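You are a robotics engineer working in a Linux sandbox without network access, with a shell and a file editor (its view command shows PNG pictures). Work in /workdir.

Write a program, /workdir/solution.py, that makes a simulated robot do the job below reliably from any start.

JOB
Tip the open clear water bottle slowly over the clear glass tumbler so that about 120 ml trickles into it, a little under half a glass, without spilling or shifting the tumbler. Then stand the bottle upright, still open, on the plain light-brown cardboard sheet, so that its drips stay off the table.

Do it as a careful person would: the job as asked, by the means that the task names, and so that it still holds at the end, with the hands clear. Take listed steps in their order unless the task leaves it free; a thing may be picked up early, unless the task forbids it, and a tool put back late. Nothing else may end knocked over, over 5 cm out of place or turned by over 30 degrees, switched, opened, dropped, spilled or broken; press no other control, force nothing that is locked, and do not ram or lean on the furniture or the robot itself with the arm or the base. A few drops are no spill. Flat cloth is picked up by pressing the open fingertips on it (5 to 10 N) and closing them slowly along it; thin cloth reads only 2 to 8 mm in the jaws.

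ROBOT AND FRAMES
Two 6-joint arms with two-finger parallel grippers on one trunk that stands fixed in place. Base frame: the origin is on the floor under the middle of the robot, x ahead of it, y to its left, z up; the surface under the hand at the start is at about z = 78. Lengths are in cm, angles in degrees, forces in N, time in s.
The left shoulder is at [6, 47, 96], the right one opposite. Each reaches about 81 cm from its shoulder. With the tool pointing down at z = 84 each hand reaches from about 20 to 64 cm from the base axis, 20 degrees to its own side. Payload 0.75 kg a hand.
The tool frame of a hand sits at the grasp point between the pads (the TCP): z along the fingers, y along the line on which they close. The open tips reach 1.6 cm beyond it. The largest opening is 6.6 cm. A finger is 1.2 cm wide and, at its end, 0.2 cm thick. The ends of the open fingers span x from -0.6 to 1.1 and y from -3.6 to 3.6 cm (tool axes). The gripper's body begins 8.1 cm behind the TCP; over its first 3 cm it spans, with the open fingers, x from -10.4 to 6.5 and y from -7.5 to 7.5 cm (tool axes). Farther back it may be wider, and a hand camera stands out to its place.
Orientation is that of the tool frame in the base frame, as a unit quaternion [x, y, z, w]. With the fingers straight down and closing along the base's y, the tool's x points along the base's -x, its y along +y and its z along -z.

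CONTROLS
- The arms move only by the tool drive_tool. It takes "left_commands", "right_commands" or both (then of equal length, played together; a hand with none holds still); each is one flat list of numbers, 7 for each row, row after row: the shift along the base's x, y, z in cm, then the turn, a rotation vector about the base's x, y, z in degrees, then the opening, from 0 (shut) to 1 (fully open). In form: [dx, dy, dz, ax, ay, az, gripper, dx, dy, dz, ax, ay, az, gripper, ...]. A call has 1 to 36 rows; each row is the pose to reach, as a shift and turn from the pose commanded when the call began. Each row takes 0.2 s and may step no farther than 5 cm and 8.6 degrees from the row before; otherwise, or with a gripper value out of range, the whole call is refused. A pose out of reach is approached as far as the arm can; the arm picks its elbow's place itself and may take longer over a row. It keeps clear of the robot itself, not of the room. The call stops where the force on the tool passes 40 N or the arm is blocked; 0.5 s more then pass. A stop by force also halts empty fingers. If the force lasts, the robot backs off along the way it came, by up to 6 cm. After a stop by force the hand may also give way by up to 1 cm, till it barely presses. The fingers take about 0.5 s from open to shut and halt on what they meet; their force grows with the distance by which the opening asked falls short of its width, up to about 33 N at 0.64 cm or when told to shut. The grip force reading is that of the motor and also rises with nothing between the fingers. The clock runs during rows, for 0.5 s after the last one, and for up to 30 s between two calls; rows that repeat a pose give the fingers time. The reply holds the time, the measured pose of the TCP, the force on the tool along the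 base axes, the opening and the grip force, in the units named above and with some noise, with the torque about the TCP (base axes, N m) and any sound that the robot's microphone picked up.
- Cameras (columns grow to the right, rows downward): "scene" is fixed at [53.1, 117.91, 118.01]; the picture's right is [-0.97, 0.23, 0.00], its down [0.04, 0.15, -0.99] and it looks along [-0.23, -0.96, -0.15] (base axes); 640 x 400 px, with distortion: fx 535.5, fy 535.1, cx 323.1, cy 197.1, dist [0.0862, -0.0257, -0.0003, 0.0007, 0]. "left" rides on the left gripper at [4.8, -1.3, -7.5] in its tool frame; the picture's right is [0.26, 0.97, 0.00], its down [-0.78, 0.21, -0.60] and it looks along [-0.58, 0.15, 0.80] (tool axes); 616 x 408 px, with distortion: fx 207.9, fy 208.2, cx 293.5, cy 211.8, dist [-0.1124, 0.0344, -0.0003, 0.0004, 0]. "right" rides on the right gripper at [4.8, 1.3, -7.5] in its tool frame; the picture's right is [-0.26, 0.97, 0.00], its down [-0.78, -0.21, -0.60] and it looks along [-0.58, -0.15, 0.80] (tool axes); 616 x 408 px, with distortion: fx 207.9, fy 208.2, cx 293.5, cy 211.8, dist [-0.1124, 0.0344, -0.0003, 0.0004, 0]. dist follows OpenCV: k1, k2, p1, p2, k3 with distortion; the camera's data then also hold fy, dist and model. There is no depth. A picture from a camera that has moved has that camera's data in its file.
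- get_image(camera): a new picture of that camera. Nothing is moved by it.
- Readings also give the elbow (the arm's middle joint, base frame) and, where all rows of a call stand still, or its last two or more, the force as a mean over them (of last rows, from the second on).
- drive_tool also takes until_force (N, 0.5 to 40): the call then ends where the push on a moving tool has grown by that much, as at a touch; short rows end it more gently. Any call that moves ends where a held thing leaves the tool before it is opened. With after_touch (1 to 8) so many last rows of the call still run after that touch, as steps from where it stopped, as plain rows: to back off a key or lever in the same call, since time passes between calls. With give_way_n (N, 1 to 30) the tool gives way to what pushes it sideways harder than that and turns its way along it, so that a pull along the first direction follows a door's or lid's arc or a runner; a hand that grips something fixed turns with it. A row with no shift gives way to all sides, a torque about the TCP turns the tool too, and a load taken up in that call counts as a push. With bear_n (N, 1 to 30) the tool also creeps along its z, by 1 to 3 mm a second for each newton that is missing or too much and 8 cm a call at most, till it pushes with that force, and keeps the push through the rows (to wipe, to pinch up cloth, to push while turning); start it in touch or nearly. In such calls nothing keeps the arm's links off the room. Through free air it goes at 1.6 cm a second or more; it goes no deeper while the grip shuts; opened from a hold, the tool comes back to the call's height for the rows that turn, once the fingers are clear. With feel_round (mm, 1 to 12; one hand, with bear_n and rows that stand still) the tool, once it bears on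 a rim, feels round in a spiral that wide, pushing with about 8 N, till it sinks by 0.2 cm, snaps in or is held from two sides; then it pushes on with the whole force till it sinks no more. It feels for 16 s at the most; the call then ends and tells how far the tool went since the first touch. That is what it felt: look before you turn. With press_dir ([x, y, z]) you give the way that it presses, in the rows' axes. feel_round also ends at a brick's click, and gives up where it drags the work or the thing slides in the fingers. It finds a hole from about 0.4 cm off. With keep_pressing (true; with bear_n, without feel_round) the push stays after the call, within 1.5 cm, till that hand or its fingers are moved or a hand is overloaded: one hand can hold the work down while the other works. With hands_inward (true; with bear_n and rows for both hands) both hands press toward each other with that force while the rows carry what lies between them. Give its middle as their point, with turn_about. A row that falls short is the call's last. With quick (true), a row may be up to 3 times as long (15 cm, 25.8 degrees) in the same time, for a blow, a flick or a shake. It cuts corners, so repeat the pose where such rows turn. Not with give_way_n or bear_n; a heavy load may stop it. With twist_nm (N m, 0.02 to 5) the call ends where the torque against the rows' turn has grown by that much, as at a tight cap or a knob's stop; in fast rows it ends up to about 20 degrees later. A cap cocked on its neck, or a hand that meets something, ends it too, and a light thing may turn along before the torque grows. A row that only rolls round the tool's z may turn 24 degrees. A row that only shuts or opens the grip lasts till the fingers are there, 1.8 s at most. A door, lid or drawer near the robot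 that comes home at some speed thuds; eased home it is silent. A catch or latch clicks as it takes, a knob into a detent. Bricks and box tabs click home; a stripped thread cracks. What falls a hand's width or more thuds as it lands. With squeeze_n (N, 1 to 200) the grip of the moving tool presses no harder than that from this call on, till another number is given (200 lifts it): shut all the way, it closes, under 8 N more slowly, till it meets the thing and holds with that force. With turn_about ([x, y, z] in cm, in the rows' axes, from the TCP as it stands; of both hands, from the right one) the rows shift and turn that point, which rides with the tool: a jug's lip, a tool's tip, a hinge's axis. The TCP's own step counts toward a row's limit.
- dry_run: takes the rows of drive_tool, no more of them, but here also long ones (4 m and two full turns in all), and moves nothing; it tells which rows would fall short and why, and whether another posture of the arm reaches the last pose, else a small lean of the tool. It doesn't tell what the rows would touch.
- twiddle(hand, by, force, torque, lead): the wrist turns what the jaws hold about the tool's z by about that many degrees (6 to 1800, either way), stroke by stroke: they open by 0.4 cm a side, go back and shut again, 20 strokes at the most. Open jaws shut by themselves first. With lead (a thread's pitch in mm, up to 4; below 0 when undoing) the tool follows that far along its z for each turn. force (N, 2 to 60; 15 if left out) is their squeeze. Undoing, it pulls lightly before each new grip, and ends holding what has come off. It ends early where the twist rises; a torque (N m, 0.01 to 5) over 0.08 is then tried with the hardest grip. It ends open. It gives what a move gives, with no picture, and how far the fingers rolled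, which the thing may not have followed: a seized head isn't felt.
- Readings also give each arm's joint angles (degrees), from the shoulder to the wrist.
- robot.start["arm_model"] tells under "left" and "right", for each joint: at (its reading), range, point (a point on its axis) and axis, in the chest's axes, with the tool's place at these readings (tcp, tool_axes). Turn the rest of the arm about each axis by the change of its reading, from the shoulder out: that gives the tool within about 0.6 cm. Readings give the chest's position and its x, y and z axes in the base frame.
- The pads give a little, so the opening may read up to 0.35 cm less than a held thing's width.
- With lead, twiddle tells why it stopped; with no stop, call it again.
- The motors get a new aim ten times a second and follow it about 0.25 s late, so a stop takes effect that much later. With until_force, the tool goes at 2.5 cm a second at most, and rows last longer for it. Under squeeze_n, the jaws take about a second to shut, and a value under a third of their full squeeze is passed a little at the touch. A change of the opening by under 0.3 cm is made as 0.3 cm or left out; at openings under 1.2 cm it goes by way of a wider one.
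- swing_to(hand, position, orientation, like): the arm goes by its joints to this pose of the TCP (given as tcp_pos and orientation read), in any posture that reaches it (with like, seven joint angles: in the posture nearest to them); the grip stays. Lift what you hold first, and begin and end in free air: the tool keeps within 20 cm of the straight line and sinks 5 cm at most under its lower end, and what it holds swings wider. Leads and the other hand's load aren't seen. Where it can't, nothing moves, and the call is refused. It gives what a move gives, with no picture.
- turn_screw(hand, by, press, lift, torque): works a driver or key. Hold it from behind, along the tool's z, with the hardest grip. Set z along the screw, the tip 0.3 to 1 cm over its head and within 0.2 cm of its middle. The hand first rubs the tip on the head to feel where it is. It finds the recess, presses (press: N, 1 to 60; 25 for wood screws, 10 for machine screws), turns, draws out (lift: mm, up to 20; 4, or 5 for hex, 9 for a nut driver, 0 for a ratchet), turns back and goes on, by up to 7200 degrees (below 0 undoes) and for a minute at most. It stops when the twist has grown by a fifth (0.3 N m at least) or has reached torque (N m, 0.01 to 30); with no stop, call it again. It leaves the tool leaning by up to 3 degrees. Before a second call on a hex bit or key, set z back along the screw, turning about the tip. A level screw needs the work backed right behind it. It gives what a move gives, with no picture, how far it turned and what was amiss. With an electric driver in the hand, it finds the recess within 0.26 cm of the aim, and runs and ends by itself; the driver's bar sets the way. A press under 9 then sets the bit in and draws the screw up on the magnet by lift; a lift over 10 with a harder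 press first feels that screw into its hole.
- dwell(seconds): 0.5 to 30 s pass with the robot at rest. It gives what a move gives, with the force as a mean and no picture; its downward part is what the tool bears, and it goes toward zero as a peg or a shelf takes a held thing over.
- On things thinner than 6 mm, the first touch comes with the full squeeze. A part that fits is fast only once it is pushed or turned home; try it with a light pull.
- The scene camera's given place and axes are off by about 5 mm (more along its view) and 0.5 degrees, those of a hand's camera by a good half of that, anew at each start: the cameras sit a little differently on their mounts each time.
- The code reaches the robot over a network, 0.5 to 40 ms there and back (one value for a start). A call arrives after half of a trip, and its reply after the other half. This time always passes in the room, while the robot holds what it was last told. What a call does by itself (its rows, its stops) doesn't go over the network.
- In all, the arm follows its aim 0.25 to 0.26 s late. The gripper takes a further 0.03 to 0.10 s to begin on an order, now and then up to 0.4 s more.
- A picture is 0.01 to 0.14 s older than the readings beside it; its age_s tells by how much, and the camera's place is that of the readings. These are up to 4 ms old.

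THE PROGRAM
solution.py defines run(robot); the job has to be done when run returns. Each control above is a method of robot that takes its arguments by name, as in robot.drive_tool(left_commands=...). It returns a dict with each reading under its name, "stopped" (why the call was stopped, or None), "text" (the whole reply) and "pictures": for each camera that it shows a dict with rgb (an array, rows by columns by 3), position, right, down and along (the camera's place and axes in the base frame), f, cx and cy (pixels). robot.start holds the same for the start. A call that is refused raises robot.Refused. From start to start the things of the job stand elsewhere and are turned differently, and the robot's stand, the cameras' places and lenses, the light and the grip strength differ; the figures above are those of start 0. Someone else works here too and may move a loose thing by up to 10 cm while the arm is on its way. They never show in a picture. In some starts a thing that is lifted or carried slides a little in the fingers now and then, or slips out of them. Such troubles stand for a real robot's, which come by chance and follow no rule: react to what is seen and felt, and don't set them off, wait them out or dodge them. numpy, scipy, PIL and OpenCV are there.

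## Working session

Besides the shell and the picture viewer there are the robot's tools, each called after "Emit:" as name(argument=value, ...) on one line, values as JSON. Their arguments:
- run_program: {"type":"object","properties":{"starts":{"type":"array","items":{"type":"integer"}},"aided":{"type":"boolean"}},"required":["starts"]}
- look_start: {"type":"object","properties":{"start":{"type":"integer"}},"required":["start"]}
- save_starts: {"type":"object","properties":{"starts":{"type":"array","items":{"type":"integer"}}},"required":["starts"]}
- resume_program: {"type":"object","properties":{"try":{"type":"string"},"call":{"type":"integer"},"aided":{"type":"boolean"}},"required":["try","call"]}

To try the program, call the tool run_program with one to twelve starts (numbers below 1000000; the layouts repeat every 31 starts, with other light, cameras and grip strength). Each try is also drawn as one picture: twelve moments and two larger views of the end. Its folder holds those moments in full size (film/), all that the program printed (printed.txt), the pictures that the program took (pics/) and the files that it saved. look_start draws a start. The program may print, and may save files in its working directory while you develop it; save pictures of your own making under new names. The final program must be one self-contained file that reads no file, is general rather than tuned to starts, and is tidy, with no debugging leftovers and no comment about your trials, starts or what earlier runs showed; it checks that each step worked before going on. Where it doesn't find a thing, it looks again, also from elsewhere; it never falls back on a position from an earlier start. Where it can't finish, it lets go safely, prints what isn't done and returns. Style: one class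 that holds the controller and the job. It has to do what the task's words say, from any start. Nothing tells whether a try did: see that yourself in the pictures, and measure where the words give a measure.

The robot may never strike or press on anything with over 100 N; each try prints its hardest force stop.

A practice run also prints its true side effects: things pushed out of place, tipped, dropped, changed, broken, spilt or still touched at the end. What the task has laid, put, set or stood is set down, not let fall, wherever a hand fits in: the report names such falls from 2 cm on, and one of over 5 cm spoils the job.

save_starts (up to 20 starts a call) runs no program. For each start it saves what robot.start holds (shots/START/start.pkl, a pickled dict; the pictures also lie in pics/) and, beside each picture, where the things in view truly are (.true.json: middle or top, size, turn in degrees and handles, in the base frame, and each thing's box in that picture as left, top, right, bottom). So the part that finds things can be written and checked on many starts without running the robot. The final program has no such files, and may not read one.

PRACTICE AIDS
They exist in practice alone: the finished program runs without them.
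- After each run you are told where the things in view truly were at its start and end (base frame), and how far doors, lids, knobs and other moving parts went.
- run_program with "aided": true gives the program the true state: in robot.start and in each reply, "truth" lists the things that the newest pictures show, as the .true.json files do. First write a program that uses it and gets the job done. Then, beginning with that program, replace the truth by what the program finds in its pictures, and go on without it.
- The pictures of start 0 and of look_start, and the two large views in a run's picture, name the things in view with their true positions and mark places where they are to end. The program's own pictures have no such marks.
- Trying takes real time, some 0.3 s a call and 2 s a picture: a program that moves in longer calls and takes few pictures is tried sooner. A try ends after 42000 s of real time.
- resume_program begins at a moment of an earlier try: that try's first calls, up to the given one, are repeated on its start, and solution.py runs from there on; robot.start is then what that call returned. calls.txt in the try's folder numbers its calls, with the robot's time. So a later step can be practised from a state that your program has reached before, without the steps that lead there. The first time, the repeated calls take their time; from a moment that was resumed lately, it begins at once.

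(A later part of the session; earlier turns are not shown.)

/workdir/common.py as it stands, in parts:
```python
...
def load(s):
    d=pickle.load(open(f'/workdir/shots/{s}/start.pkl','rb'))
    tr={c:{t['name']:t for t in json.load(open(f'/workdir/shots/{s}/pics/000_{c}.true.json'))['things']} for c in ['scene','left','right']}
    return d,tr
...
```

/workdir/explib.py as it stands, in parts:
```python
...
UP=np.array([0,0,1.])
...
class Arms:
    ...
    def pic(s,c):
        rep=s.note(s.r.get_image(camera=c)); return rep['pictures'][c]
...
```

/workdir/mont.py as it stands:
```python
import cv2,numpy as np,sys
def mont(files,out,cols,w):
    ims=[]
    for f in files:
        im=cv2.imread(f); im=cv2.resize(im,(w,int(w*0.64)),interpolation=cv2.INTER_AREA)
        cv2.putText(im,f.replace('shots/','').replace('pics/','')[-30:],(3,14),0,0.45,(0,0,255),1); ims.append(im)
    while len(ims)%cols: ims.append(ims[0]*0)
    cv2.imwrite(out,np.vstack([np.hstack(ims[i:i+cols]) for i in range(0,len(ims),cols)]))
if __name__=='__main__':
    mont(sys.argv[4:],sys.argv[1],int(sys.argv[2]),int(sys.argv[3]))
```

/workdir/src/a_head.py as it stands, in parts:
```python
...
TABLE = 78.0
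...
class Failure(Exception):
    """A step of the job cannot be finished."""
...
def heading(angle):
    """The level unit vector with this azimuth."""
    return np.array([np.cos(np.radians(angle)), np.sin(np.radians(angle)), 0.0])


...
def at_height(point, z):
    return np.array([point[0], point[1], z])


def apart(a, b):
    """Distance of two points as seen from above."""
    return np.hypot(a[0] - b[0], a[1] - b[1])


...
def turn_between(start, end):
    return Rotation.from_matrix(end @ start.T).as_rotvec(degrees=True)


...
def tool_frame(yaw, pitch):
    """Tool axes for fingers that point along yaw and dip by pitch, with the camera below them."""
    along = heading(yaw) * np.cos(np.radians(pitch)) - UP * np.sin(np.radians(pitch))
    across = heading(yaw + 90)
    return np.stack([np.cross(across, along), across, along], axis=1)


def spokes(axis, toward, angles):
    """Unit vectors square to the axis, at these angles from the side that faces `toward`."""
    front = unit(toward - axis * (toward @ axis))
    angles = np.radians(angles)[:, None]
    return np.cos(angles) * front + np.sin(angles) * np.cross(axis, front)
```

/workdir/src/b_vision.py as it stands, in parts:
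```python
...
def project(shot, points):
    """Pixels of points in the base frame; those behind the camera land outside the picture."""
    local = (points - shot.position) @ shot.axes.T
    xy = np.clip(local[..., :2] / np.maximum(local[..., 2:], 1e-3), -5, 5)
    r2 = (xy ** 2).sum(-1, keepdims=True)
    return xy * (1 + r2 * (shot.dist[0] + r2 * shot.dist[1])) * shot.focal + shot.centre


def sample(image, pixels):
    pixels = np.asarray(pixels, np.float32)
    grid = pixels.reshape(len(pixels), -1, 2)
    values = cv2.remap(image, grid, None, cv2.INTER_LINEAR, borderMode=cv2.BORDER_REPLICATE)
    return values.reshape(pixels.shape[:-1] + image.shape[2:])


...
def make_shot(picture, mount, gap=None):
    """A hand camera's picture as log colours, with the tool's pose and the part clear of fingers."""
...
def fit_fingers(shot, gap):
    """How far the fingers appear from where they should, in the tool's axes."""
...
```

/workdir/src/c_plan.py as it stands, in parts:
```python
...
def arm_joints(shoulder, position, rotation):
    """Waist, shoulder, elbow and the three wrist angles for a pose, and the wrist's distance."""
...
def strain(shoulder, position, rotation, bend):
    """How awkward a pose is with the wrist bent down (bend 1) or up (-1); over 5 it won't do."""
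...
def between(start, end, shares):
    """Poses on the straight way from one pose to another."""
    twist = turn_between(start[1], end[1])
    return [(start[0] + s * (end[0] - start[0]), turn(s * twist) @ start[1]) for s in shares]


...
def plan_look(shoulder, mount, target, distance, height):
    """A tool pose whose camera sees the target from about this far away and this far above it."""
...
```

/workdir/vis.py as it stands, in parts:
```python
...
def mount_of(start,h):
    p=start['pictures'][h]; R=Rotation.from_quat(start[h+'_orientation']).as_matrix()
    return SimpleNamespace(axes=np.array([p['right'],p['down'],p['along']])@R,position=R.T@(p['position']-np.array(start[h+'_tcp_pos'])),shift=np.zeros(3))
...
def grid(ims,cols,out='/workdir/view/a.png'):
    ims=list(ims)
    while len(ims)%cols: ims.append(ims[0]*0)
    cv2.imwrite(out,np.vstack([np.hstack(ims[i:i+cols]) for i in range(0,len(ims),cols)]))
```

View /workdir/view/a.png

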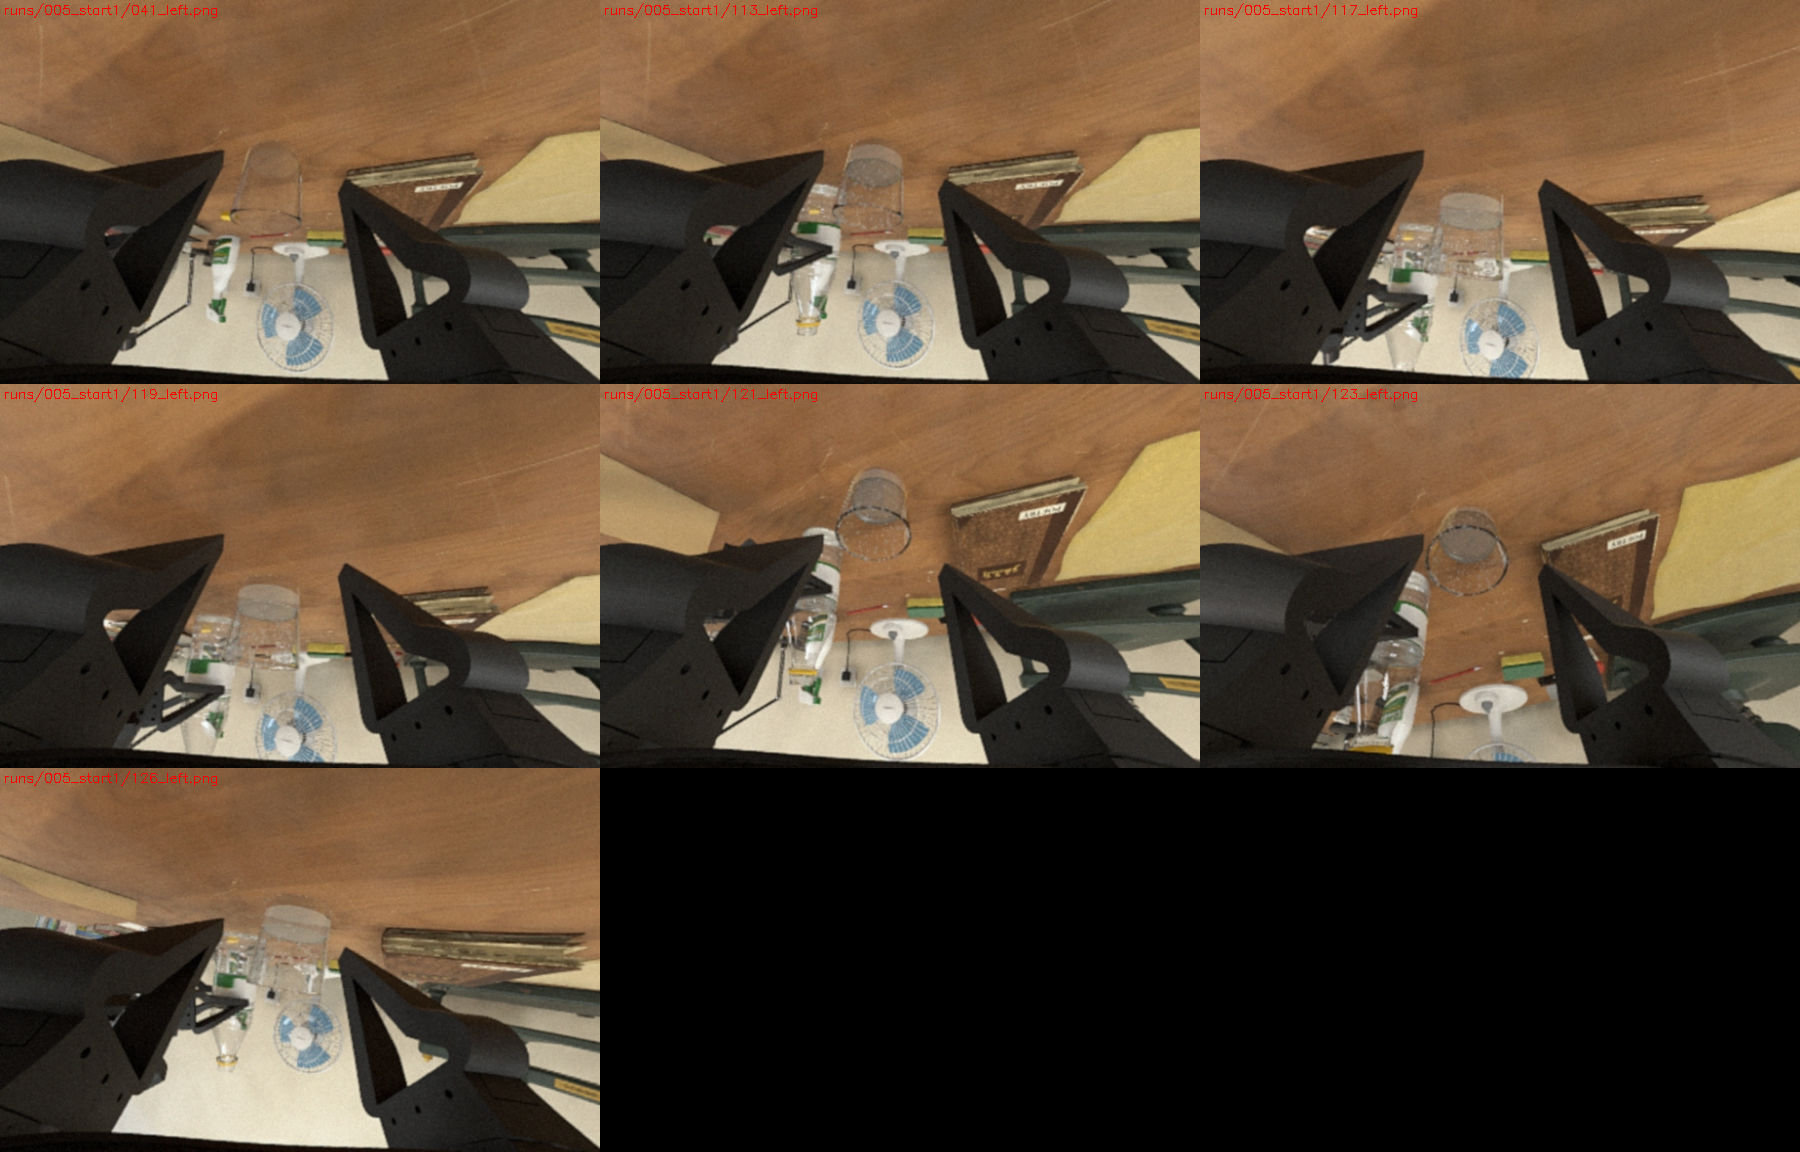

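View /workdir/view/b.png

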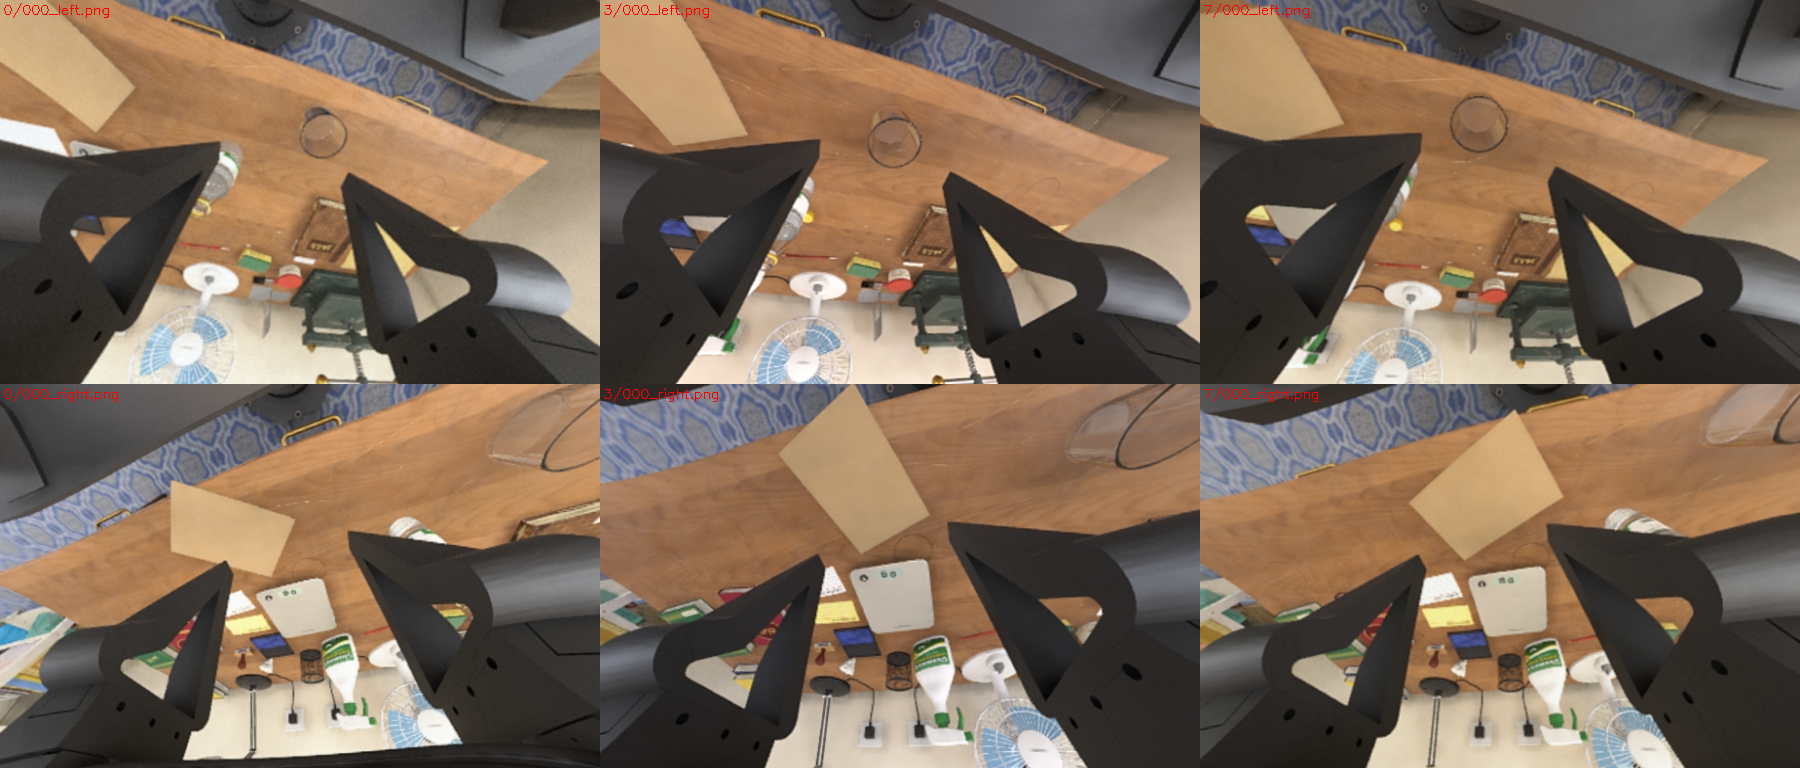

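```bash
cd /workdir && cat > z1.py <<'E'
import cv2,numpy as np
from vis import grid
def c(f,x,y,w=130,h=170,k=3.4):
    im=cv2.imread(f'runs/005_start1/pics/{f}.png')[y:y+h,x:x+w]
    return cv2.resize(im,None,fx=k,fy=k,interpolation=cv2.INTER_CUBIC)[::-1,::-1]
ims=[c(f,210,135) for f in ['041_left','079_left','090_left','100_left']]+[c('113_left',210,135),c('119_left',210,190),c('121_left',215,60),c('126_left',235,120)]
grid(ims,4)
E
python3 z1.py; python3 mont.py view/b.png 2 616 runs/005_start1/pics/{037,091}_right.png; cut -c1-330 runs/005_start1/printed.txt | grep '^\[' | head -40
```

```text
[1] obs t=28.7 left [41.01 22.68 89.  ] err [ 0.07  0.04 -1.  ] [0.7 1.4 0.1] q=[34.7, 7.5, 0.0, 119.6, 0.5, 26.6, -0.5] F=[13.0, -8.5, -2.4] gap=6.61 gf=0.0 stop=None
[2] obs t=29.4 left [41.05 22.67 89.95] err [ 0.11  0.03 -0.05] [-0.   0.   0.5] q=[34.8, 5.9, 0.0, 120.0, -0.1, 26.1, 0.4] F=[12.3, -7.7, -3.7] gap=6.61 gf=0.0 stop=None
[4] lift t=30.9 right [50.94 -0.19 91.77] err [ 0.16  0.15 -0.07] [-0.4  0.3 -0. ] q=[46.2, 37.7, 0.0, 94.2, 0.6, -29.3, -0.6] F=[14.1, 13.5, -13.4] gap=5.63 gf=17.6 stop=None
[5] th0 t=33.4 right [56.75  4.65 93.48] err [-0.03 -0.13  2.28] [ 1.5 -1.7  0.1] q=[48.3, 49.1, 0.0, 69.3, 29.3, -21.0, -25.9] F=[-16.9, -17.5, 1.5] gap=5.63 gf=17.7 stop=None
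[7] th20 t=35.8 right [57.    3.88 89.04] err [-0.18 -0.06  0.15] [-0.2 -0.   0.9] q=[48.8, 52.3, 0.0, 67.9, 46.6, -19.9, -61.2] F=[-13.3, -14.4, 2.3] gap=5.63 gf=17.9 stop=None
[9] th40 t=38.1 right [57.3   3.66 87.79] err [-0.01  0.02 -0.08] [0.3 0.4 0.8] q=[50.4, 54.7, 0.0, 64.4, 65.9, -23.4, -97.5] F=[-13.4, -16.7, 4.9] gap=5.63 gf=18.3 stop=None
[11] th55 t=40.2 right [57.19  4.01 87.73] err [ 0.05  0.   -0.04] [-0.1  0.   0.9] q=[52.3, 56.7, 0.0, 60.5, 76.3, -28.6, -121.9] F=[-11.5, -18.0, 3.3] gap=5.65 gf=18.2 stop=None
[13] th62 t=41.8 right [57.12  4.08 87.87] err [ 0.03 -0.04  0.  ] [ 0.1 -0.1  0. ] q=[53.3, 57.8, 0.0, 58.3, 80.0, -32.0, -131.6] F=[-12.1, -18.2, 4.4] gap=5.65 gf=17.6 stop=None
[15] th62 t=42.9 right [57.06  4.15 87.88] err [-0.03  0.03  0.01] [ 0.1 -0.1  0. ] q=[53.4, 57.9, 0.0, 58.2, 80.0, -32.1, -131.6] F=[-14.3, -20.2, 4.1] gap=5.65 gf=17.9 stop=None
['right_joint angles: [53.4, 57.9, 0.0, 58.2, 80.0, -32.1, -131.6]', 'right_elbow: [23.1, -24.1, 106.88]', "right joints allow a turn about the tool's z of: [300.0, -40.0]", 'chest position: [0.0, 0.01, 96.01]', 'chest axes: [[1.0, 0.0, -0.0001], [0.0, 1.0, 0.0], [0.0001, 0.0, 1.0]]']
[17] th64.0 t=46.0 right [57.17  4.04 87.91] err [0.02 0.06 0.  ] [-0.2 -0.2  0.2] q=[53.4, 58.1, 0.0, 58.0, 80.4, -32.7, -134.2] F=[-6.4, -11.7, 1.8] gap=5.65 gf=17.6 stop=None
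["right joints allow a turn about the tool's z of: [310.0, -40.0]", 'chest position: [0.0, 0.01, 96.01]', 'chest axes: [[1.0, 0.0, -0.0001], [0.0, 1.0, 0.0], [0.0001, 0.0, 1.0]]'] ['left_mean force', 'right_mean force', "right joints allow a turn about the tool's z of"]
[20] th65.5 t=48.8 right [57.18  3.93 87.91] err [-0.02  0.04 -0.03] [ 0.3 -0.1 -0. ] q=[53.4, 58.1, 0.0, 57.9, 80.4, -33.2, -135.2] F=[-6.0, -11.3, 1.2] gap=5.65 gf=17.3 stop=None
["right joints allow a turn about the tool's z of: [310.0, -40.0]", 'chest position: [0.0, 0.01, 96.01]', 'chest axes: [[1.0, 0.0, -0.0001], [0.0, 1.0, 0.0], [0.0001, 0.0, 1.0]]'] ['left_mean force', 'right_mean force', "right joints allow a turn about the tool's z of"]
[23] th67.0 t=51.7 right [57.22  3.8  87.95] err [-0.02 -0.   -0.03] [-0.3  0.2 -0.2] q=[53.5, 58.2, 0.0, 57.5, 81.8, -33.9, -138.2] F=[-10.8, -14.3, 2.7] gap=5.65 gf=17.3 stop=None
["right joints allow a turn about the tool's z of: [310.0, -30.0]", 'chest position: [0.0, 0.01, 96.01]', 'chest axes: [[1.0, 0.0, -0.0001], [0.0, 1.0, 0.0], [0.0001, 0.0, 1.0]]'] ['left_mean force', 'right_mean force', "right joints allow a turn about the tool's z of"]
[26] th68.5 t=54.5 right [57.25  3.83 88.1 ] err [-0.02  0.11  0.08] [0.6 0.1 0. ] q=[53.6, 58.2, 0.0, 57.5, 80.9, -34.0, -138.1] F=[-4.9, -7.6, 1.2] gap=5.65 gf=18.1 stop=None
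["right joints allow a turn about the tool's z of: [310.0, -30.0]", 'chest position: [0.0, 0.01, 96.01]', 'chest axes: [[1.0, 0.0, -0.0001], [0.0, 1.0, 0.0], [0.0001, 0.0, 1.0]]'] ['left_mean force', 'right_mean force', "right joints allow a turn about the tool's z of"]
[29] th70.0 t=57.6 right [57.31  3.69 88.1 ] err [0.   0.04 0.04] [ 0.  -0.1  0.2] q=[53.5, 58.3, 0.0, 57.5, 80.7, -34.5, -140.0] F=[-2.6, -0.8, -0.5] gap=5.65 gf=17.6 stop=None
["right joints allow a turn about the tool's z of: [310.0, -30.0]", 'chest position: [0.0, 0.01, 96.01]', 'chest axes: [[1.0, 0.0, -0.0001], [0.0, 1.0, 0.0], [0.0001, 0.0, 1.0]]'] ['left_mean force', 'right_mean force', "right joints allow a turn about the tool's z of"]
[32] th71.5 t=60.4 right [57.37  3.5  88.03] err [ 0.03 -0.08 -0.33] [-0.2  0.1  0.2] q=[53.6, 58.3, 0.0, 57.6, 80.9, -35.0, -141.6] F=[3.7, 2.2, -1.8] gap=5.65 gf=18.1 stop=None
["right joints allow a turn about the tool's z of: [310.0, -30.0]", 'chest position: [0.0, 0.01, 96.01]', 'chest axes: [[1.0, 0.0, -0.0001], [0.0, 1.0, 0.0], [0.0001, 0.0, 1.0]]'] ['left_mean force', 'right_mean force', "right joints allow a turn about the tool's z of"]
[35] th73.0 t=63.1 right [57.36  3.37 88.  ] err [-0.01 -0.15 -0.66] [-0.8  0.3  0.2] q=[53.6, 58.4, 0.0, 57.5, 81.7, -35.5, -144.3] F=[-8.2, -12.7, -1.4] gap=5.65 gf=18.4 stop=None
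["right joints allow a turn about the tool's z of: [320.0, -30.0]", 'chest position: [0.0, 0.01, 96.01]', 'chest axes: [[1.0, 0.0, -0.0001], [0.0, 1.0, 0.0], [0.0001, 0.0, 1.0]]'] ['left_mean force', 'right_mean force', "right joints allow a turn about the tool's z of"]
[38] th74.5 t=65.8 right [57.34  3.41 88.21] err [-0.05 -0.06 -0.75] [-0.7  0.6  0. ] q=[53.8, 58.4, 0.0, 57.0, 82.7, -36.0, -146.4] F=[-6.2, -9.4, -4.3] gap=5.65 gf=18.1 stop=None
["right joints allow a turn about the tool's z of: [320.0, -30.0]", 'chest position: [0.0, 0.01, 96.01]', 'chest axes: [[1.0, 0.0, -0.0001], [0.0, 1.0, 0.0], [0.0001, 0.0, 1.0]]'] ['left_mean force', 'right_mean force', "right joints allow a turn about the tool's z of"]
[41] th76.0 t=68.6 right [57.45  3.44 88.76] err [ 0.04  0.01 -0.51] [-0.5  0.2 -0.1] q=[53.9, 58.4, 0.0, 56.4, 83.0, -36.7, -148.3] F=[-2.9, -5.7, -6.0] gap=5.65 gf=17.6 stop=None
["right joints allow a turn about the tool's z of: [320.0, -20.0]", 'chest position: [0.0, 0.01, 96.01]', 'chest axes: [[1.0, 0.0, -0.0001], [0.0, 1.0, 0.0], [0.0001, 0.0, 1.0]]'] ['left_mean force', 'right_mean force', "right joints allow a turn about the tool's z of"]
[44] th77.5 t=71.3 right [57.47  3.48 89.02] err [ 0.04  0.09 -0.55] [0.4 0.1 0.1] q=[53.9, 58.3, 0.0, 56.4, 82.2, -36.9, -148.5] F=[16.0, 19.4, -12.6] gap=5.65 gf=17.9 stop=None
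["right joints allow a turn about the tool's z of: [320.0, -20.0]", 'chest position: [0.0, 0.01, 96.01]', 'chest axes: [[1.0, 0.0, -0.0001], [0.0, 1.0, 0.0], [0.0001, 0.0, 1.0]]'] ['left_mean force', 'right_mean force', "right joints allow a turn about the tool's z of"]
[47] th79.0 t=74.3 right [57.41  3.31 89.03] err [-0.03 -0.05 -0.85] [-1.   0.3  0.1] q=[54.1, 58.1, 0.0, 56.4, 83.4, -37.6, -152.2] F=[8.4, 10.5, -14.5] gap=5.65 gf=17.9 stop=None
["right joints allow a turn about the tool's z of: [320.0, -20.0]", 'chest position: [0.0, 0.01, 96.01]', 'chest axes: [[1.0, 0.0, -0.0001], [0.0, 1.0, 0.0], [0.0001, 0.0, 1.0]]'] ['left_mean force', 'right_mean force', "right joints allow a turn about the tool's z of"]
[50] th80.5 t=76.8 right [57.39  3.3  89.27] err [-0.06 -0.04 -0.92] [-0.8  0.5  0. ] q=[54.2, 58.0, 0.0, 56.1, 84.1, -38.0, -154.1] F=[7.2, 7.3, -16.9] gap=5.63 gf=17.8 stop=None
["right joints allow a turn about the tool's z of: [330.0, -20.0]", 'chest position: [0.0, 0.01, 96.01]', 'chest axes: [[1.0, 0.0, -0.0001], [0.0, 1.0, 0.0], [0.0001, 0.0, 1.0]]'] ['left_mean force', 'right_mean force', "right joints allow a turn about the tool's z of"]
[53] th82.0 t=78.5 right [57.55  3.38 89.9 ] err [ 0.09  0.06 -0.59] [ 0.2  0.6 -0.1] q=[54.2, 58.0, 0.0, 55.4, 84.4, -38.3, -155.3] F=[-1.0, 1.7, -1.5] gap=5.63 gf=17.9 stop=stopped in row 6 (right hand): the force on the tool passed its limit at 40 N (the readings are from after the stop); the commanded pose is now the measure
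["right joints allow a turn about the tool's z of: [330.0, -20.0]", 'chest position: [0.0, 0.01, 96.01]', 'chest axes: [[1.0, 0.0, -0.0001], [0.0, 1.0, 0.0], [0.0001, 0.0, 1.0]]', 'stops so far: 1, the hardest at 40 N', 'stopped in row 6 (right hand): the force on the tool passed its limit at 40 N (the readings are from after th
[56] th72 t=80.3 right [57.23  3.68 88.77] err [-0.12  0.12  0.31] [ 0.3 -0.2 -0.1] q=[53.9, 57.9, 0.0, 57.2, 81.8, -35.7, -142.9] F=[1.8, 3.1, 0.8] gap=5.63 gf=17.8 stop=None
[58] th60 t=82.2 right [57.06  4.31 88.  ] err [0.04 0.04 0.17] [ 0.2 -0.1 -0.3] q=[53.4, 57.9, 0.0, 57.9, 80.4, -31.8, -130.0] F=[2.9, 5.9, 0.6] gap=5.63 gf=17.9 stop=None
[60] th40 t=84.5 right [57.8   2.97 86.62] err [ 0.49 -0.67 -1.25] [-3.1 -1.  -0.3] q=[50.3, 56.2, 0.0, 63.6, 67.8, -25.2, -102.0] F=[16.0, 14.6, -7.0] gap=5.56 gf=18.6 stop=None
[62] th20 t=87.1 right [56.99  4.11 87.77] err [-0.19  0.17 -1.12] [ 0.6  1.5 -1. ] q=[49.5, 54.2, 0.0, 66.2, 52.6, -20.6, -64.6] F=[14.2, 10.9, -10.2] gap=5.58 gf=18.6 stop=None
```

View /workdir/view/a.png

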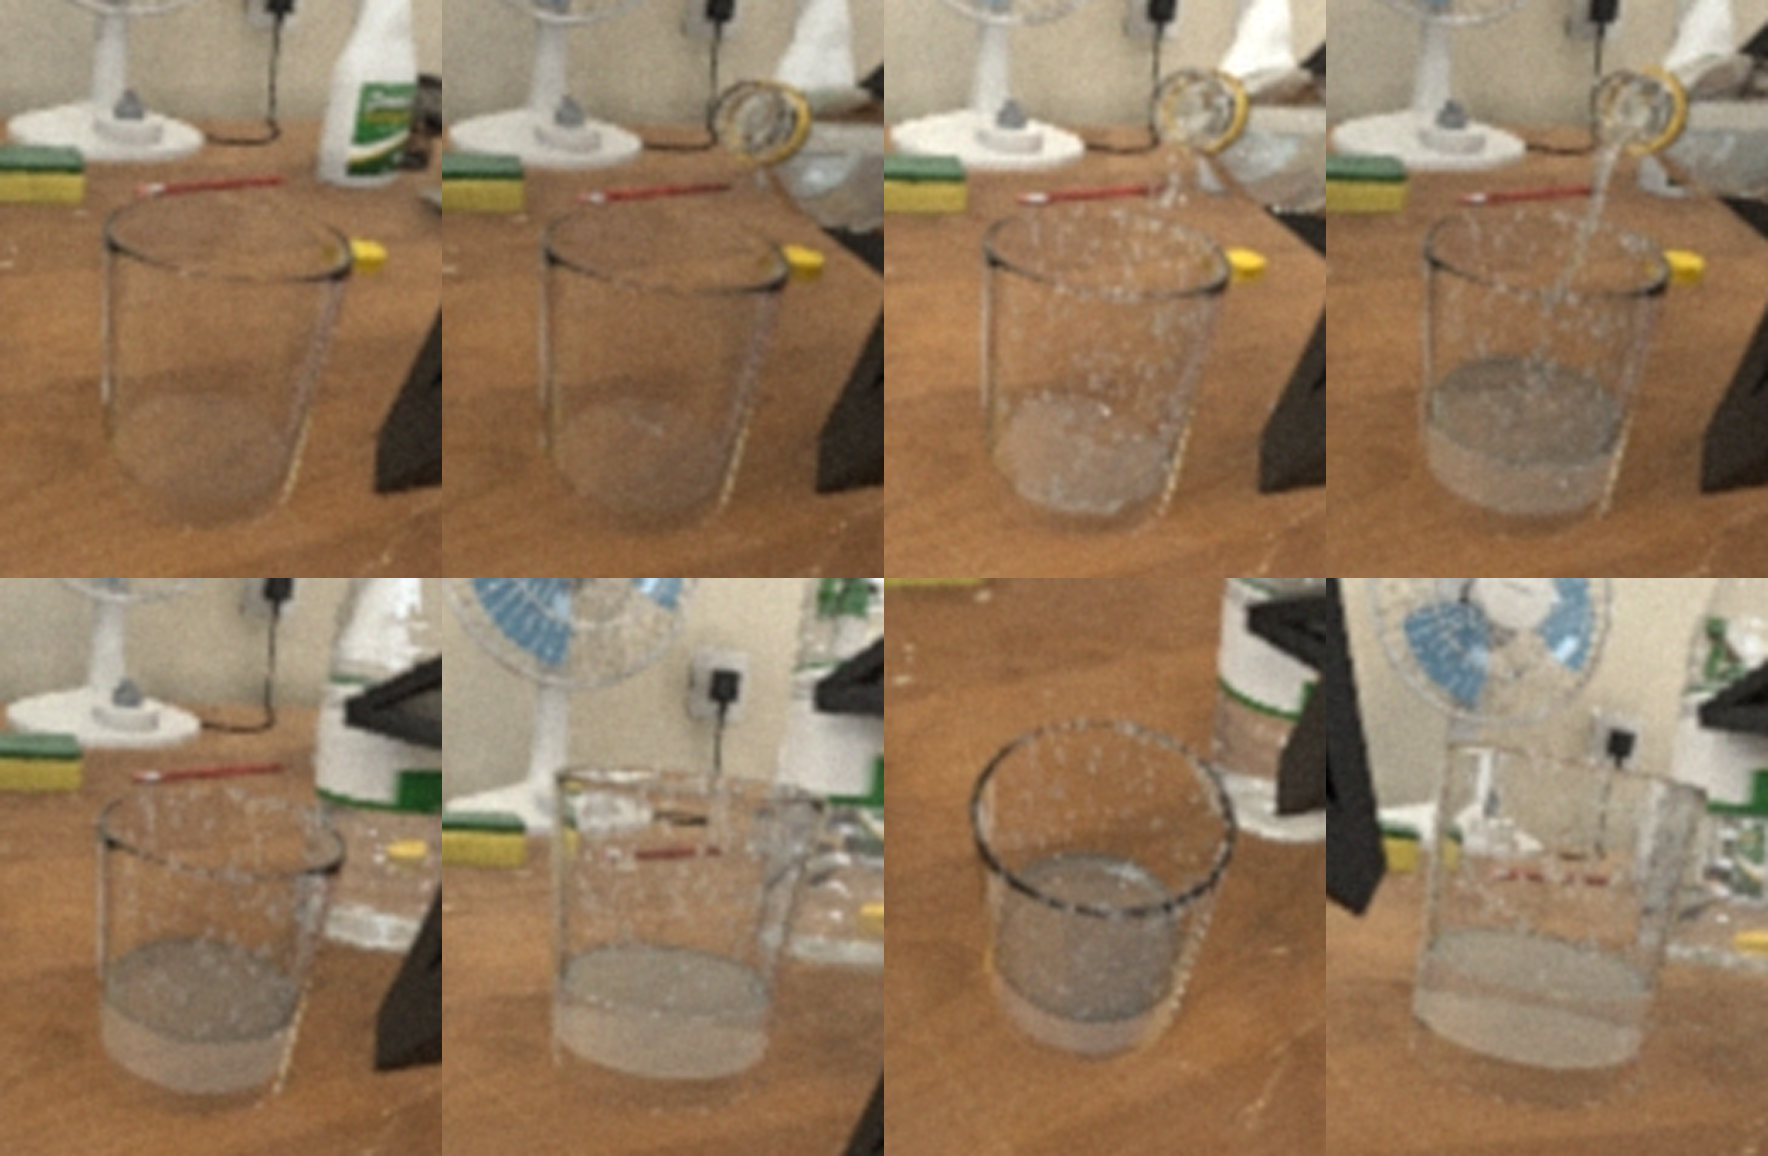

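View /workdir/view/b.png

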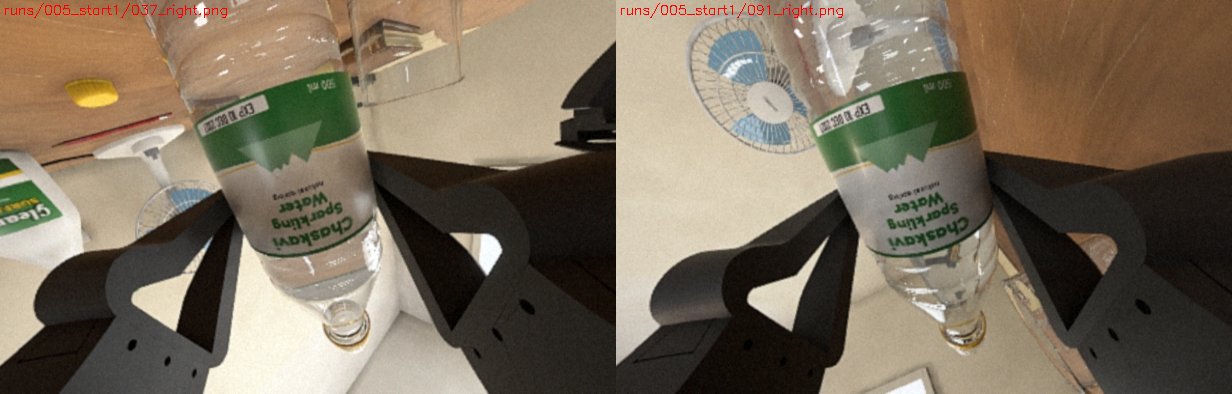

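```bash
cd /workdir && df -h . | tail -1; du -sh runs/*; cat runs/005_start1/pics/041_left.json; echo; head -12 runs/005_start1/calls.txt | cut -c1-200; python3 - <<'E'
import pickle
L=pickle.load(open('/workdir/runs/005_start1/log.pkl','rb'))
print(L[1]['text']); print(L[3]['text']); print({k:v for k,v in L[3].items() if k not in('pictures','text')}); print({k:v for k,v in L[3]['pictures']['left'].items() if k!='rgb'})
d=pickle.load(open('/workdir/shots/0/start.pkl','rb')); print(d['arm_model']['right'])
E
```

```text
/dev/vda        252G  1.6G   80G   2% /
17M	runs/003_start1
25M	runs/004_start1
56M	runs/005_start1
{"position": [34.06, 26.05, 94.18], "right": [0.3604, 0.9251, -0.1201], "down": [0.4487, -0.0591, 0.8917], "along": [0.8177, -0.3753, -0.4364], "f": 207.9, "cx": 293.5, "cy": 211.8, "fy": 208.2, "dist": [-0.1124, 0.0344, -0.0003, 0.0004, 0], "model": "radial", "age_s": 0.031}
1 1.9 s drive_tool
2 4.2 s drive_tool
3 4.2 s get_image
4 7.6 s swing_to
5 8.7 s drive_tool
6 8.7 s get_image
7 10.6 s drive_tool
8 10.6 s get_image
9 11.8 s drive_tool
10 11.8 s get_image
11 13.1 s drive_tool
12 13.1 s get_image
time_s: 28.7
left_tcp_pos: [41.01, 22.68, 89.0]
left_orientation: [0.291, 0.929, -0.07, 0.218]
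left_wrist_force: [13.0, -8.5, -2.4]
left_moment: [0.19, 0.37, -0.02]
left_finger_gap: 6.61
left_gripper_force: 0.0
left_joint angles: [34.7, 7.5, 0.0, 119.6, 0.5, 26.6, -0.5]
left_elbow: [14.11, 41.41, 125.01]
right_tcp_pos: [50.79, -0.34, 88.83]
right_orientation: [-0.311, 0.732, 0.239, 0.556]
right_wrist_force: [9.7, 9.1, -15.9]
right_moment: [0.33, -0.25, -0.02]
right_finger_gap: 5.65
right_gripper_force: 17.7
right_joint angles: [46.1, 40.2, 0.0, 94.0, -0.2, -28.6, 0.2]
right_elbow: [22.61, -29.78, 115.1]
left joints allow a turn about the tool's z of: [170.0, -170.0]
chest position: [0.0, 0.01, 96.01]
chest axes: [[1.0, 0.0, -0.0001], [0.0, 1.0, 0.0], [0.0001, 0.0, 1.0]]
taken
{'stopped': None, 'taken': '', 'truth': [{'name': 'water bottle', 'centre': [50.4, -0.4, 90.0], 'size': [6.4, 6.4, 21.3], 'yaw': -52.0, 'tilt': 1, 'foot_top_z': [79.3, 100.7]}, {'name': 'tumbler', 'centre': [51.6, 15.2, 82.6], 'size': [8.0, 7.8, 9.2], 'yaw': 117.0, 'tilt': 0, 'foot_top_z': [78.0, 87.2]}, {'name': 'packing board', 'centre': [42.9, -23.6, 78.1], 'size': [23.0, 15.8, 0.2], 'yaw': -68.0, 'tilt': 0, 'foot_top_z': [78.0, 78.2]}, {'name': 'lid', 'centre': [68.0, -5.0, 78.6], 'size': [3.2, 3.2, 1.3], 'yaw': -90.0, 'tilt': 0, 'foot_top_z': [78.0, 79.3]}, {'name': 'middle table drawer', 'centre': [49.8, -12.5, 65.7], 'handles': [[29.0, -12.5, 68.0]], 'moves': 'slides', 'axis': [-1.0, 0.0, 0.0], 'now': 0.0, 'shut_open': [0.0, 33.0]}, {'name': 'poetry book cover', 'centre': [68.0, 31.7, 81.1], 'handles': [[68.0, 38.3, 81.1]], 'moves': 'turns', 'axis': [1.0, 0.0, 0.0], 'pivot': [68.0, 24.8, 81.2], 'now': -0.0, 'shut_open': [0.0, 180.0]}, {'name': 'book', 'centre': [68.0, 31.2, 79.5], 'size': [14.6, 22.0, 3.0], 'yaw': -90.0, 'tilt': 0, 'foot_top_z': [78.0, 81.0]}, {'name': 'left table drawer',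 'centre': [49.8, 39.5, 65.7], 'handles': [[29.0, 39.5, 68.0]], 'moves': 'slides', 'axis': [-1.0, 0.0, 0.0], 'now': 0.0, 'shut_open': [0.0, 33.0]}, {'name': 'kitchen scale', 'centre': [68.0, -27.0, 78.9], 'size': [17.0, 22.0, 1.8], 'yaw': -90.0, 'tilt': 0, 'foot_top_z': [78.0, 79.8]}, {'name': 'kitchen scale tare button', 'centre': [59.4, -32.5, 79.9], 'handles': [[59.4, -32.5, 80.1]], 'moves': 'slides', 'axis': [0.0, 0.0, -1.0], 'now': -0.0, 'shut_open': [0.0, 0.2]}, {'name': 'pencil', 'centre': [86.5, -4.0, 78.4], 'size': [17.2, 0.8, 0.8], 'yaw': -81.0, 'tilt': 0, 'foot_top_z': [78.0, 78.8]}, {'name': 'sponge', 'centre': [87.5, 13.5, 79.6], 'corners': [[91.4, 17.3, 78.3], [85.5, 18.5, 78.3], [83.6, 9.7, 80.9], [89.5, 8.5, 78.3]], 'top_z': 81.2}, {'name': 'spray bottle trigger', 'centre': [86.7, -16.6, 100.5], 'handles': [[86.5, -15.9, 100.0]], 'moves': 'turns', 'axis': [-0.94, -0.34, 0.0], 'pivot': [86.9, -16.9, 102.8], 'now': -0.0, 'shut_open': [0.0, 20.0]}, {'name': 'spray bottle', 'centre': [88.0, -20.0, 91.5], 'size': [11.1, 5.8, 27.0], 'yaw': -70.0, 'tilt': 0, 'foot_top_z': [78.0, 105.0]}, {'name': 'book label', 'centre': [83.2, 30.0, 78.0], 'size': [7.0, 4.5, 0.0], 'yaw': -90.0, 'tilt': 0, 'foot_top_z': [78.0, 78.0]}]}
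{'position': array([34.06, 26.05, 94.18]), 'right': array([ 0.3604,  0.9251, -0.1201]), 'down': array([ 0.4487, -0.0591,  0.8917]), 'along': array([ 0.8177, -0.3753, -0.4364]), 'f': 207.9, 'cx': 293.5, 'cy': 211.8, 'fy': 208.2, 'dist': array([-0.1124,  0.0344, -0.0003,  0.0004,  0.    ]), 'model': 'radial', 'age_s': 0.031}
{'at': [60.28, 15.61, 0.0, 65.84, 0.14, 99.21, 60.17], 'range': [[-175.0, 175.0], [-104.0, 70.0], [0.0, 0.0], [2.0, 178.0], [-175.0, 175.0], [-105.0, 126.0], [-175.0, 175.0]], 'point': [[6.0, -47.0, -4.81], [6.0, -47.0, 0.0], [6.0, -47.0, 0.0], [12.84, -35.01, 27.29], [22.65, -17.83, 30.27], [27.55, -9.24, 31.75], [27.47, -9.34, 21.28]], 'axis': [[0.0, 0.0, 1.0], [-0.8685, 0.4957, 0.0], [0.0, 0.0, 0.0], [-0.8685, 0.4957, 0.0], [0.4902, 0.8588, 0.1488], [-0.8687, 0.4954, 0.0025], [-0.0078, -0.0087, -0.9999]], 'slides': [False, False, False, False, False, False, False], 'tcp': [27.4, -9.42, 11.78], 'tool_axes': [[-1.0, -0.0016, 0.0071], [-0.0017, 1.0, -0.0087], [-0.007, -0.0087, -0.9999]]}
```

```bash
cd /workdir && cat > t6.py <<'E'
from vis import *
d=pickle.load(open('shots/0/start.pkl','rb'))
SH={'left':np.array([6,47,96.]),'right':np.array([6,-47,96.])}
M={h:mount_of(d,h) for h in SH}
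def fake(h,p,R):
    m=M[h]; ax=m.axes@R.T; pic=dict(d['pictures'][h]); pic.update(right=ax[0],down=ax[1],along=ax[2],position=p+R@m.position)
    return make_shot(pic,m,6.6)
def cover(shots,pts,xs,ys):
    G=np.array([[x,y,78] for x in xs for y in ys]); n=np.zeros(len(G))
    for s in shots:
        u=project(s,G[:,None]+pts[None]); n+=sample(s.free,u).mean(1)>0.95
    return n.reshape(len(xs),len(ys))
c=spokes(UP,heading(0),np.arange(0,360,30))
bot=np.vstack([c*3.2+6*UP,c*3.2+11*UP,c*2+20*UP]); tum=np.vstack([c*3.9+9.2*UP,c*3.3]); she=c*12
if __name__=='__main__':
  for poses in [[((30,20,118),-20,75),((30,20,118),-20,48)],[((26,14,118),-15,72),((32,14,118),-15,48)],[((27,14,120),-15,68),((27,14,120),-15,44)]]:
    shots=[]
    for p,yaw,pi in poses:
        for h,s in [('left',1),('right',-1)]:
            P=np.array(p)*[1,s,1]; R=tool_frame(yaw*s,pi); shots.append(fake(h,P,R))
        print(p,arm_joints(SH['right'],P,R),strain(SH['right'],P,R,1))
    xs=np.arange(20,71,5)
    a=cover(shots,bot,xs,np.arange(25,-26,-5)); b=cover(shots,tum,xs,np.arange(40,-6,-5)); e=cover(shots,she,xs,np.arange(0,-46,-5))
    for i in range(len(xs)): print(xs[i],*(''.join(str(int(v)) for v in m[i]) for m in (a,b,e)))
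E
python3 t6.py
```

```text
(30, 20, 118) (array([52.82, -4.63, 72.89, -8.16, 98.96, 30.64]), np.float64(52.05698570942489)) 3.1368452910258466
(30, 20, 118) (array([ 63.  , -19.54,  96.43, -28.66,  72.06,  44.28]), np.float64(44.63380780805621)) 0.03438756211245259
20 00000000000 0000000000 0000000000
25 00000000000 0000000000 0000000000
30 12222222211 0012222222 0000000000
35 22222222222 1222222222 0001110000
40 11110001111 2222222222 2111111110
45 33332223333 1111111101 0111111111
50 33332223333 3333333222 0011111111
55 33333233333 3223333323 0001222111
60 33332423333 2223333333 2233322222
65 22222422222 2223333343 2233322222
70 22224442222 2223333444 2333322222
(26, 14, 118) (array([ 65.92,   0.73,  67.2 , -14.11, 100.19,  46.97]), np.float64(53.530989340217765)) 4.1271116399693355
(32, 14, 118) (array([ 66.12,  -6.1 ,  83.35, -32.51,  75.78,  51.56]), np.float64(49.01205105246583)) 0.0
20 00000000000 0000000000 0000000000
25 00000000000 0000000000 0000000000
30 22222222221 1122222222 0000000000
35 22222222222 2222222222 0000000000
40 11111011111 2222222222 2222222211
45 01111011110 2221111121 2111111111
50 23333333332 1222211101 0111111111
55 23333433332 3222333343 0011100001
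60 23333443332 2222333343 2333111111
65 23324442232 2222333444 2333222222
70 22234443222 2222333444 3333222222
(27, 14, 120) (array([ 66.1 ,   1.26,  63.4 , -17.25, 100.62,  45.69]), np.float64(54.444173636653126)) 4.779445256481298
(27, 14, 120) (array([ 76.36,  -9.8 ,  85.26, -39.76,  80.83,  59.38]), np.float64(48.40929350939813)) 0.0
20 00000000000 0000000000 0000000000
25 00000000000 0000000000 0000000000
30 12222222221 0000000000 0000000000
35 22222222222 2222222222 0000000000
40 22222222222 2222222222 2211211100
45 11111011111 2222222222 2222222222
50 23333233332 3333321122 2111112222
55 23333433332 3333333343 0111111111
60 23333433332 3322333343 3332222222
65 23334443332 2222333444 2333322222
70 23234443232 2222333444 3333322222
```

```bash
cd /workdir && cat > src/e_job.py <<'E'


# ---------------------------------------------------------------- the robot and its job

class Pourer:
    """Drives both arms and does the job step by step."""

    def __init__(self, robot):
        self.robot = robot
        self.reading = robot.start
        self.opening = {hand: 1.0 for hand in SIDES}
        self.shoulders, self.mounts = {}, {}
        for hand in SIDES:
            picture = robot.start["pictures"][hand]
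            position, rotation = self.pose(hand)
            self.shoulders[hand] = (np.array(robot.start["arm_model"][hand]["point"][1])
                                    + robot.start["chest position"])
            mount = SimpleNamespace(
                axes=np.array([picture["right"], picture["down"], picture["along"]]) @ rotation,
                position=(picture["position"] - position) @ rotation, shift=np.zeros(3))
            mount.shift = -fit_fingers(make_shot(picture, mount), self.gap(hand))[0]
            self.mounts[hand] = mount

    # ------------------------------------------------------------ sensing

    def pose(self, hand):
        return (np.array(self.reading[hand + "_tcp_pos"]),
                Rotation.from_quat(self.reading[hand + "_orientation"]).as_matrix())

    def gap(self, hand):
        return self.reading[hand + "_finger_gap"]

    def look(self, hand):
        picture = self.robot.get_image(camera=hand)["pictures"][hand]
        return make_shot(picture, self.mounts[hand], self.gap(hand))

    # ------------------------------------------------------------ moving

    def drive(self, paths, **options):
        """Play a row of poses for each hand, as steps from where that hand is measured to be."""
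        commands = {}
        for hand, path in paths.items():
            position, rotation = self.pose(hand)
            rows = [np.r_[p - position, turn_between(rotation, r), self.opening[hand]] for p, r in path]
            commands[hand + "_commands"] = np.concatenate(rows).tolist()
        self.reading = self.robot.drive_tool(**commands, **options)
        return self.reading["stopped"]

    def distance_to(self, hand, goal):
        position, rotation = self.pose(hand)
        return np.linalg.norm(goal[0] - position), np.linalg.norm(turn_between(rotation, goal[1]))

    def move(self, goals, step=3.0, leg=12, within=1.0):
        """Go straight to a pose for each hand, by `step` a row and `leg` rows a call."""
        stops = arrivals = 0
        while arrivals < 4:
            rest = max(max(d / step, a / min(3 * step, 8))
                       for d, a in (self.distance_to(*item) for item in goals.items()))
            rows = max(int(np.ceil(rest)), 1)
            shares = np.r_[np.arange(1, rows + 1) / rows, 1][:leg + 1 if rows <= leg else leg]
            before = {hand: self.pose(hand) for hand in goals}
            stops += bool(self.drive({hand: between(before[hand], goal, shares)
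                                      for hand, goal in goals.items()}))
            if stops > 2:
                raise Failure("an arm was stopped: " + self.reading["stopped"])
            if all(d < within and a < 2.5 * within for d, a in (self.distance_to(*i) for i in goals.items())):
                return True
            stuck = all(self.distance_to(hand, before[hand]) < (0.3 * step, 0) for hand in goals)
            arrivals += rows <= leg or stuck
        return False
E
cat >> src/a_head.py <<'E'
E
sed -i 's/^TABLE = 78.0$/TABLE = 78.0\nSIDES = {"left": 1, "right": -1}/' src/a_head.py
cat > devlib.py <<'E'


# ======== dev harness
import pickle as _pickle, traceback as _tb, time as _time
np.set_printoptions(precision=2, suppress=True, linewidth=200)
class Proxy:
    def __init__(s, robot):
        s._r = robot; s.start = robot.start; s.Refused = robot.Refused; s.log = []; s.truth = {}; s.marks = []
        s._note('start', {}, robot.start)
    def _note(s, name, kw, rep):
        t = rep.get('truth')
        if t:
            for th in (t['things'] if isinstance(t, dict) else t): s.truth[th['name']] = th
        d = {k: v for k, v in rep.items() if k not in ('pictures', 'text', 'truth')}
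        d['call'] = name; d['kw'] = kw; d['cams'] = list(rep.get('pictures') or {})
        if t: d['truth'] = {th['name']: th for th in (t['things'] if isinstance(t, dict) else t) if th['name'] in ('water bottle', 'tumbler', 'packing board', 'kitchen scale')}
        import sys
        f = sys._getframe(2); names = []
        while f and len(names) < 6: names.append(f.f_code.co_name); f = f.f_back
        d['where'] = names
        if 'sound' in rep.get('text', '') or 'heard' in rep.get('text', ''): d['text'] = rep['text']
        s.log.append(d)
    def __getattr__(s, name):
        f = getattr(s._r, name)
        def call(**kw):
            try: rep = f(**kw)
            except s.Refused as e:
                s.log.append(dict(call=name, kw=kw, refused=str(e), cams=[], where=[])); raise
            s._note(name, kw, rep); return rep
        return call
    def true(s, name): return at_height(s.truth[name]['centre'], 78.0)
    def save(s): _pickle.dump(s.log, open('log.pkl', 'wb'))
def dev_run(robot, job):
    p = Proxy(robot)
    try: job(p)
    except Exception: print(_tb.format_exc()[-1500:])
    finally: p.save()
E
cat > build.sh <<'E'
#!/bin/bash
# build.sh [dev file]
cd /workdir
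if [ -z "$1" ]; then cat src/[a-z]_*.py > solution.py; else cat src/[a-z]_*.py devlib.py "$@" > solution.py; fi
python3 -c "import ast;ast.parse(open('solution.py').read())" && wc -l solution.py
E
chmod +x build.sh
cat > exp4.py <<'E'
def job(r):
    P=Pourer(r)
    for p,yaw,pitch in [((26,17,112),0,88),((28,17,117),-12,66),((30,17,117),-15,45)]:
        ok=P.move({h:(np.array(p)*[1,s,1],tool_frame(yaw*s,pitch)) for h,s in SIDES.items()})
        for h in SIDES: P.look(h)
    t=r.true('tumbler'); sh=r.true('packing board'); b=r.true('water bottle')
    park={h:(np.array([28,32*s,114.]),tool_frame(-20*s,60)) for h,s in SIDES.items()}
    for h in SIDES:
        P.move(park)
        g=plan_look(P.shoulders[h],P.mounts[h],t+4*UP,18,17 if h=='left' else 26)
        print(h,g[0],P.move({h:(at_height(g[0],max(g[0][2],108)),g[1])}),end=' ')
        if apart(g[0],b)>16 and h=='left': P.move({h:g})
        P.look(h)
        P.move({h:(at_height(P.pose(h)[0],112),g[1])})
    print(len(r.log),P.reading['time_s'],[d['stopped'] for d in r.log if d.get('stopped')])
def run(robot): dev_run(robot,job)
E
./build.sh exp4.py
```

```text
572 solution.py
```

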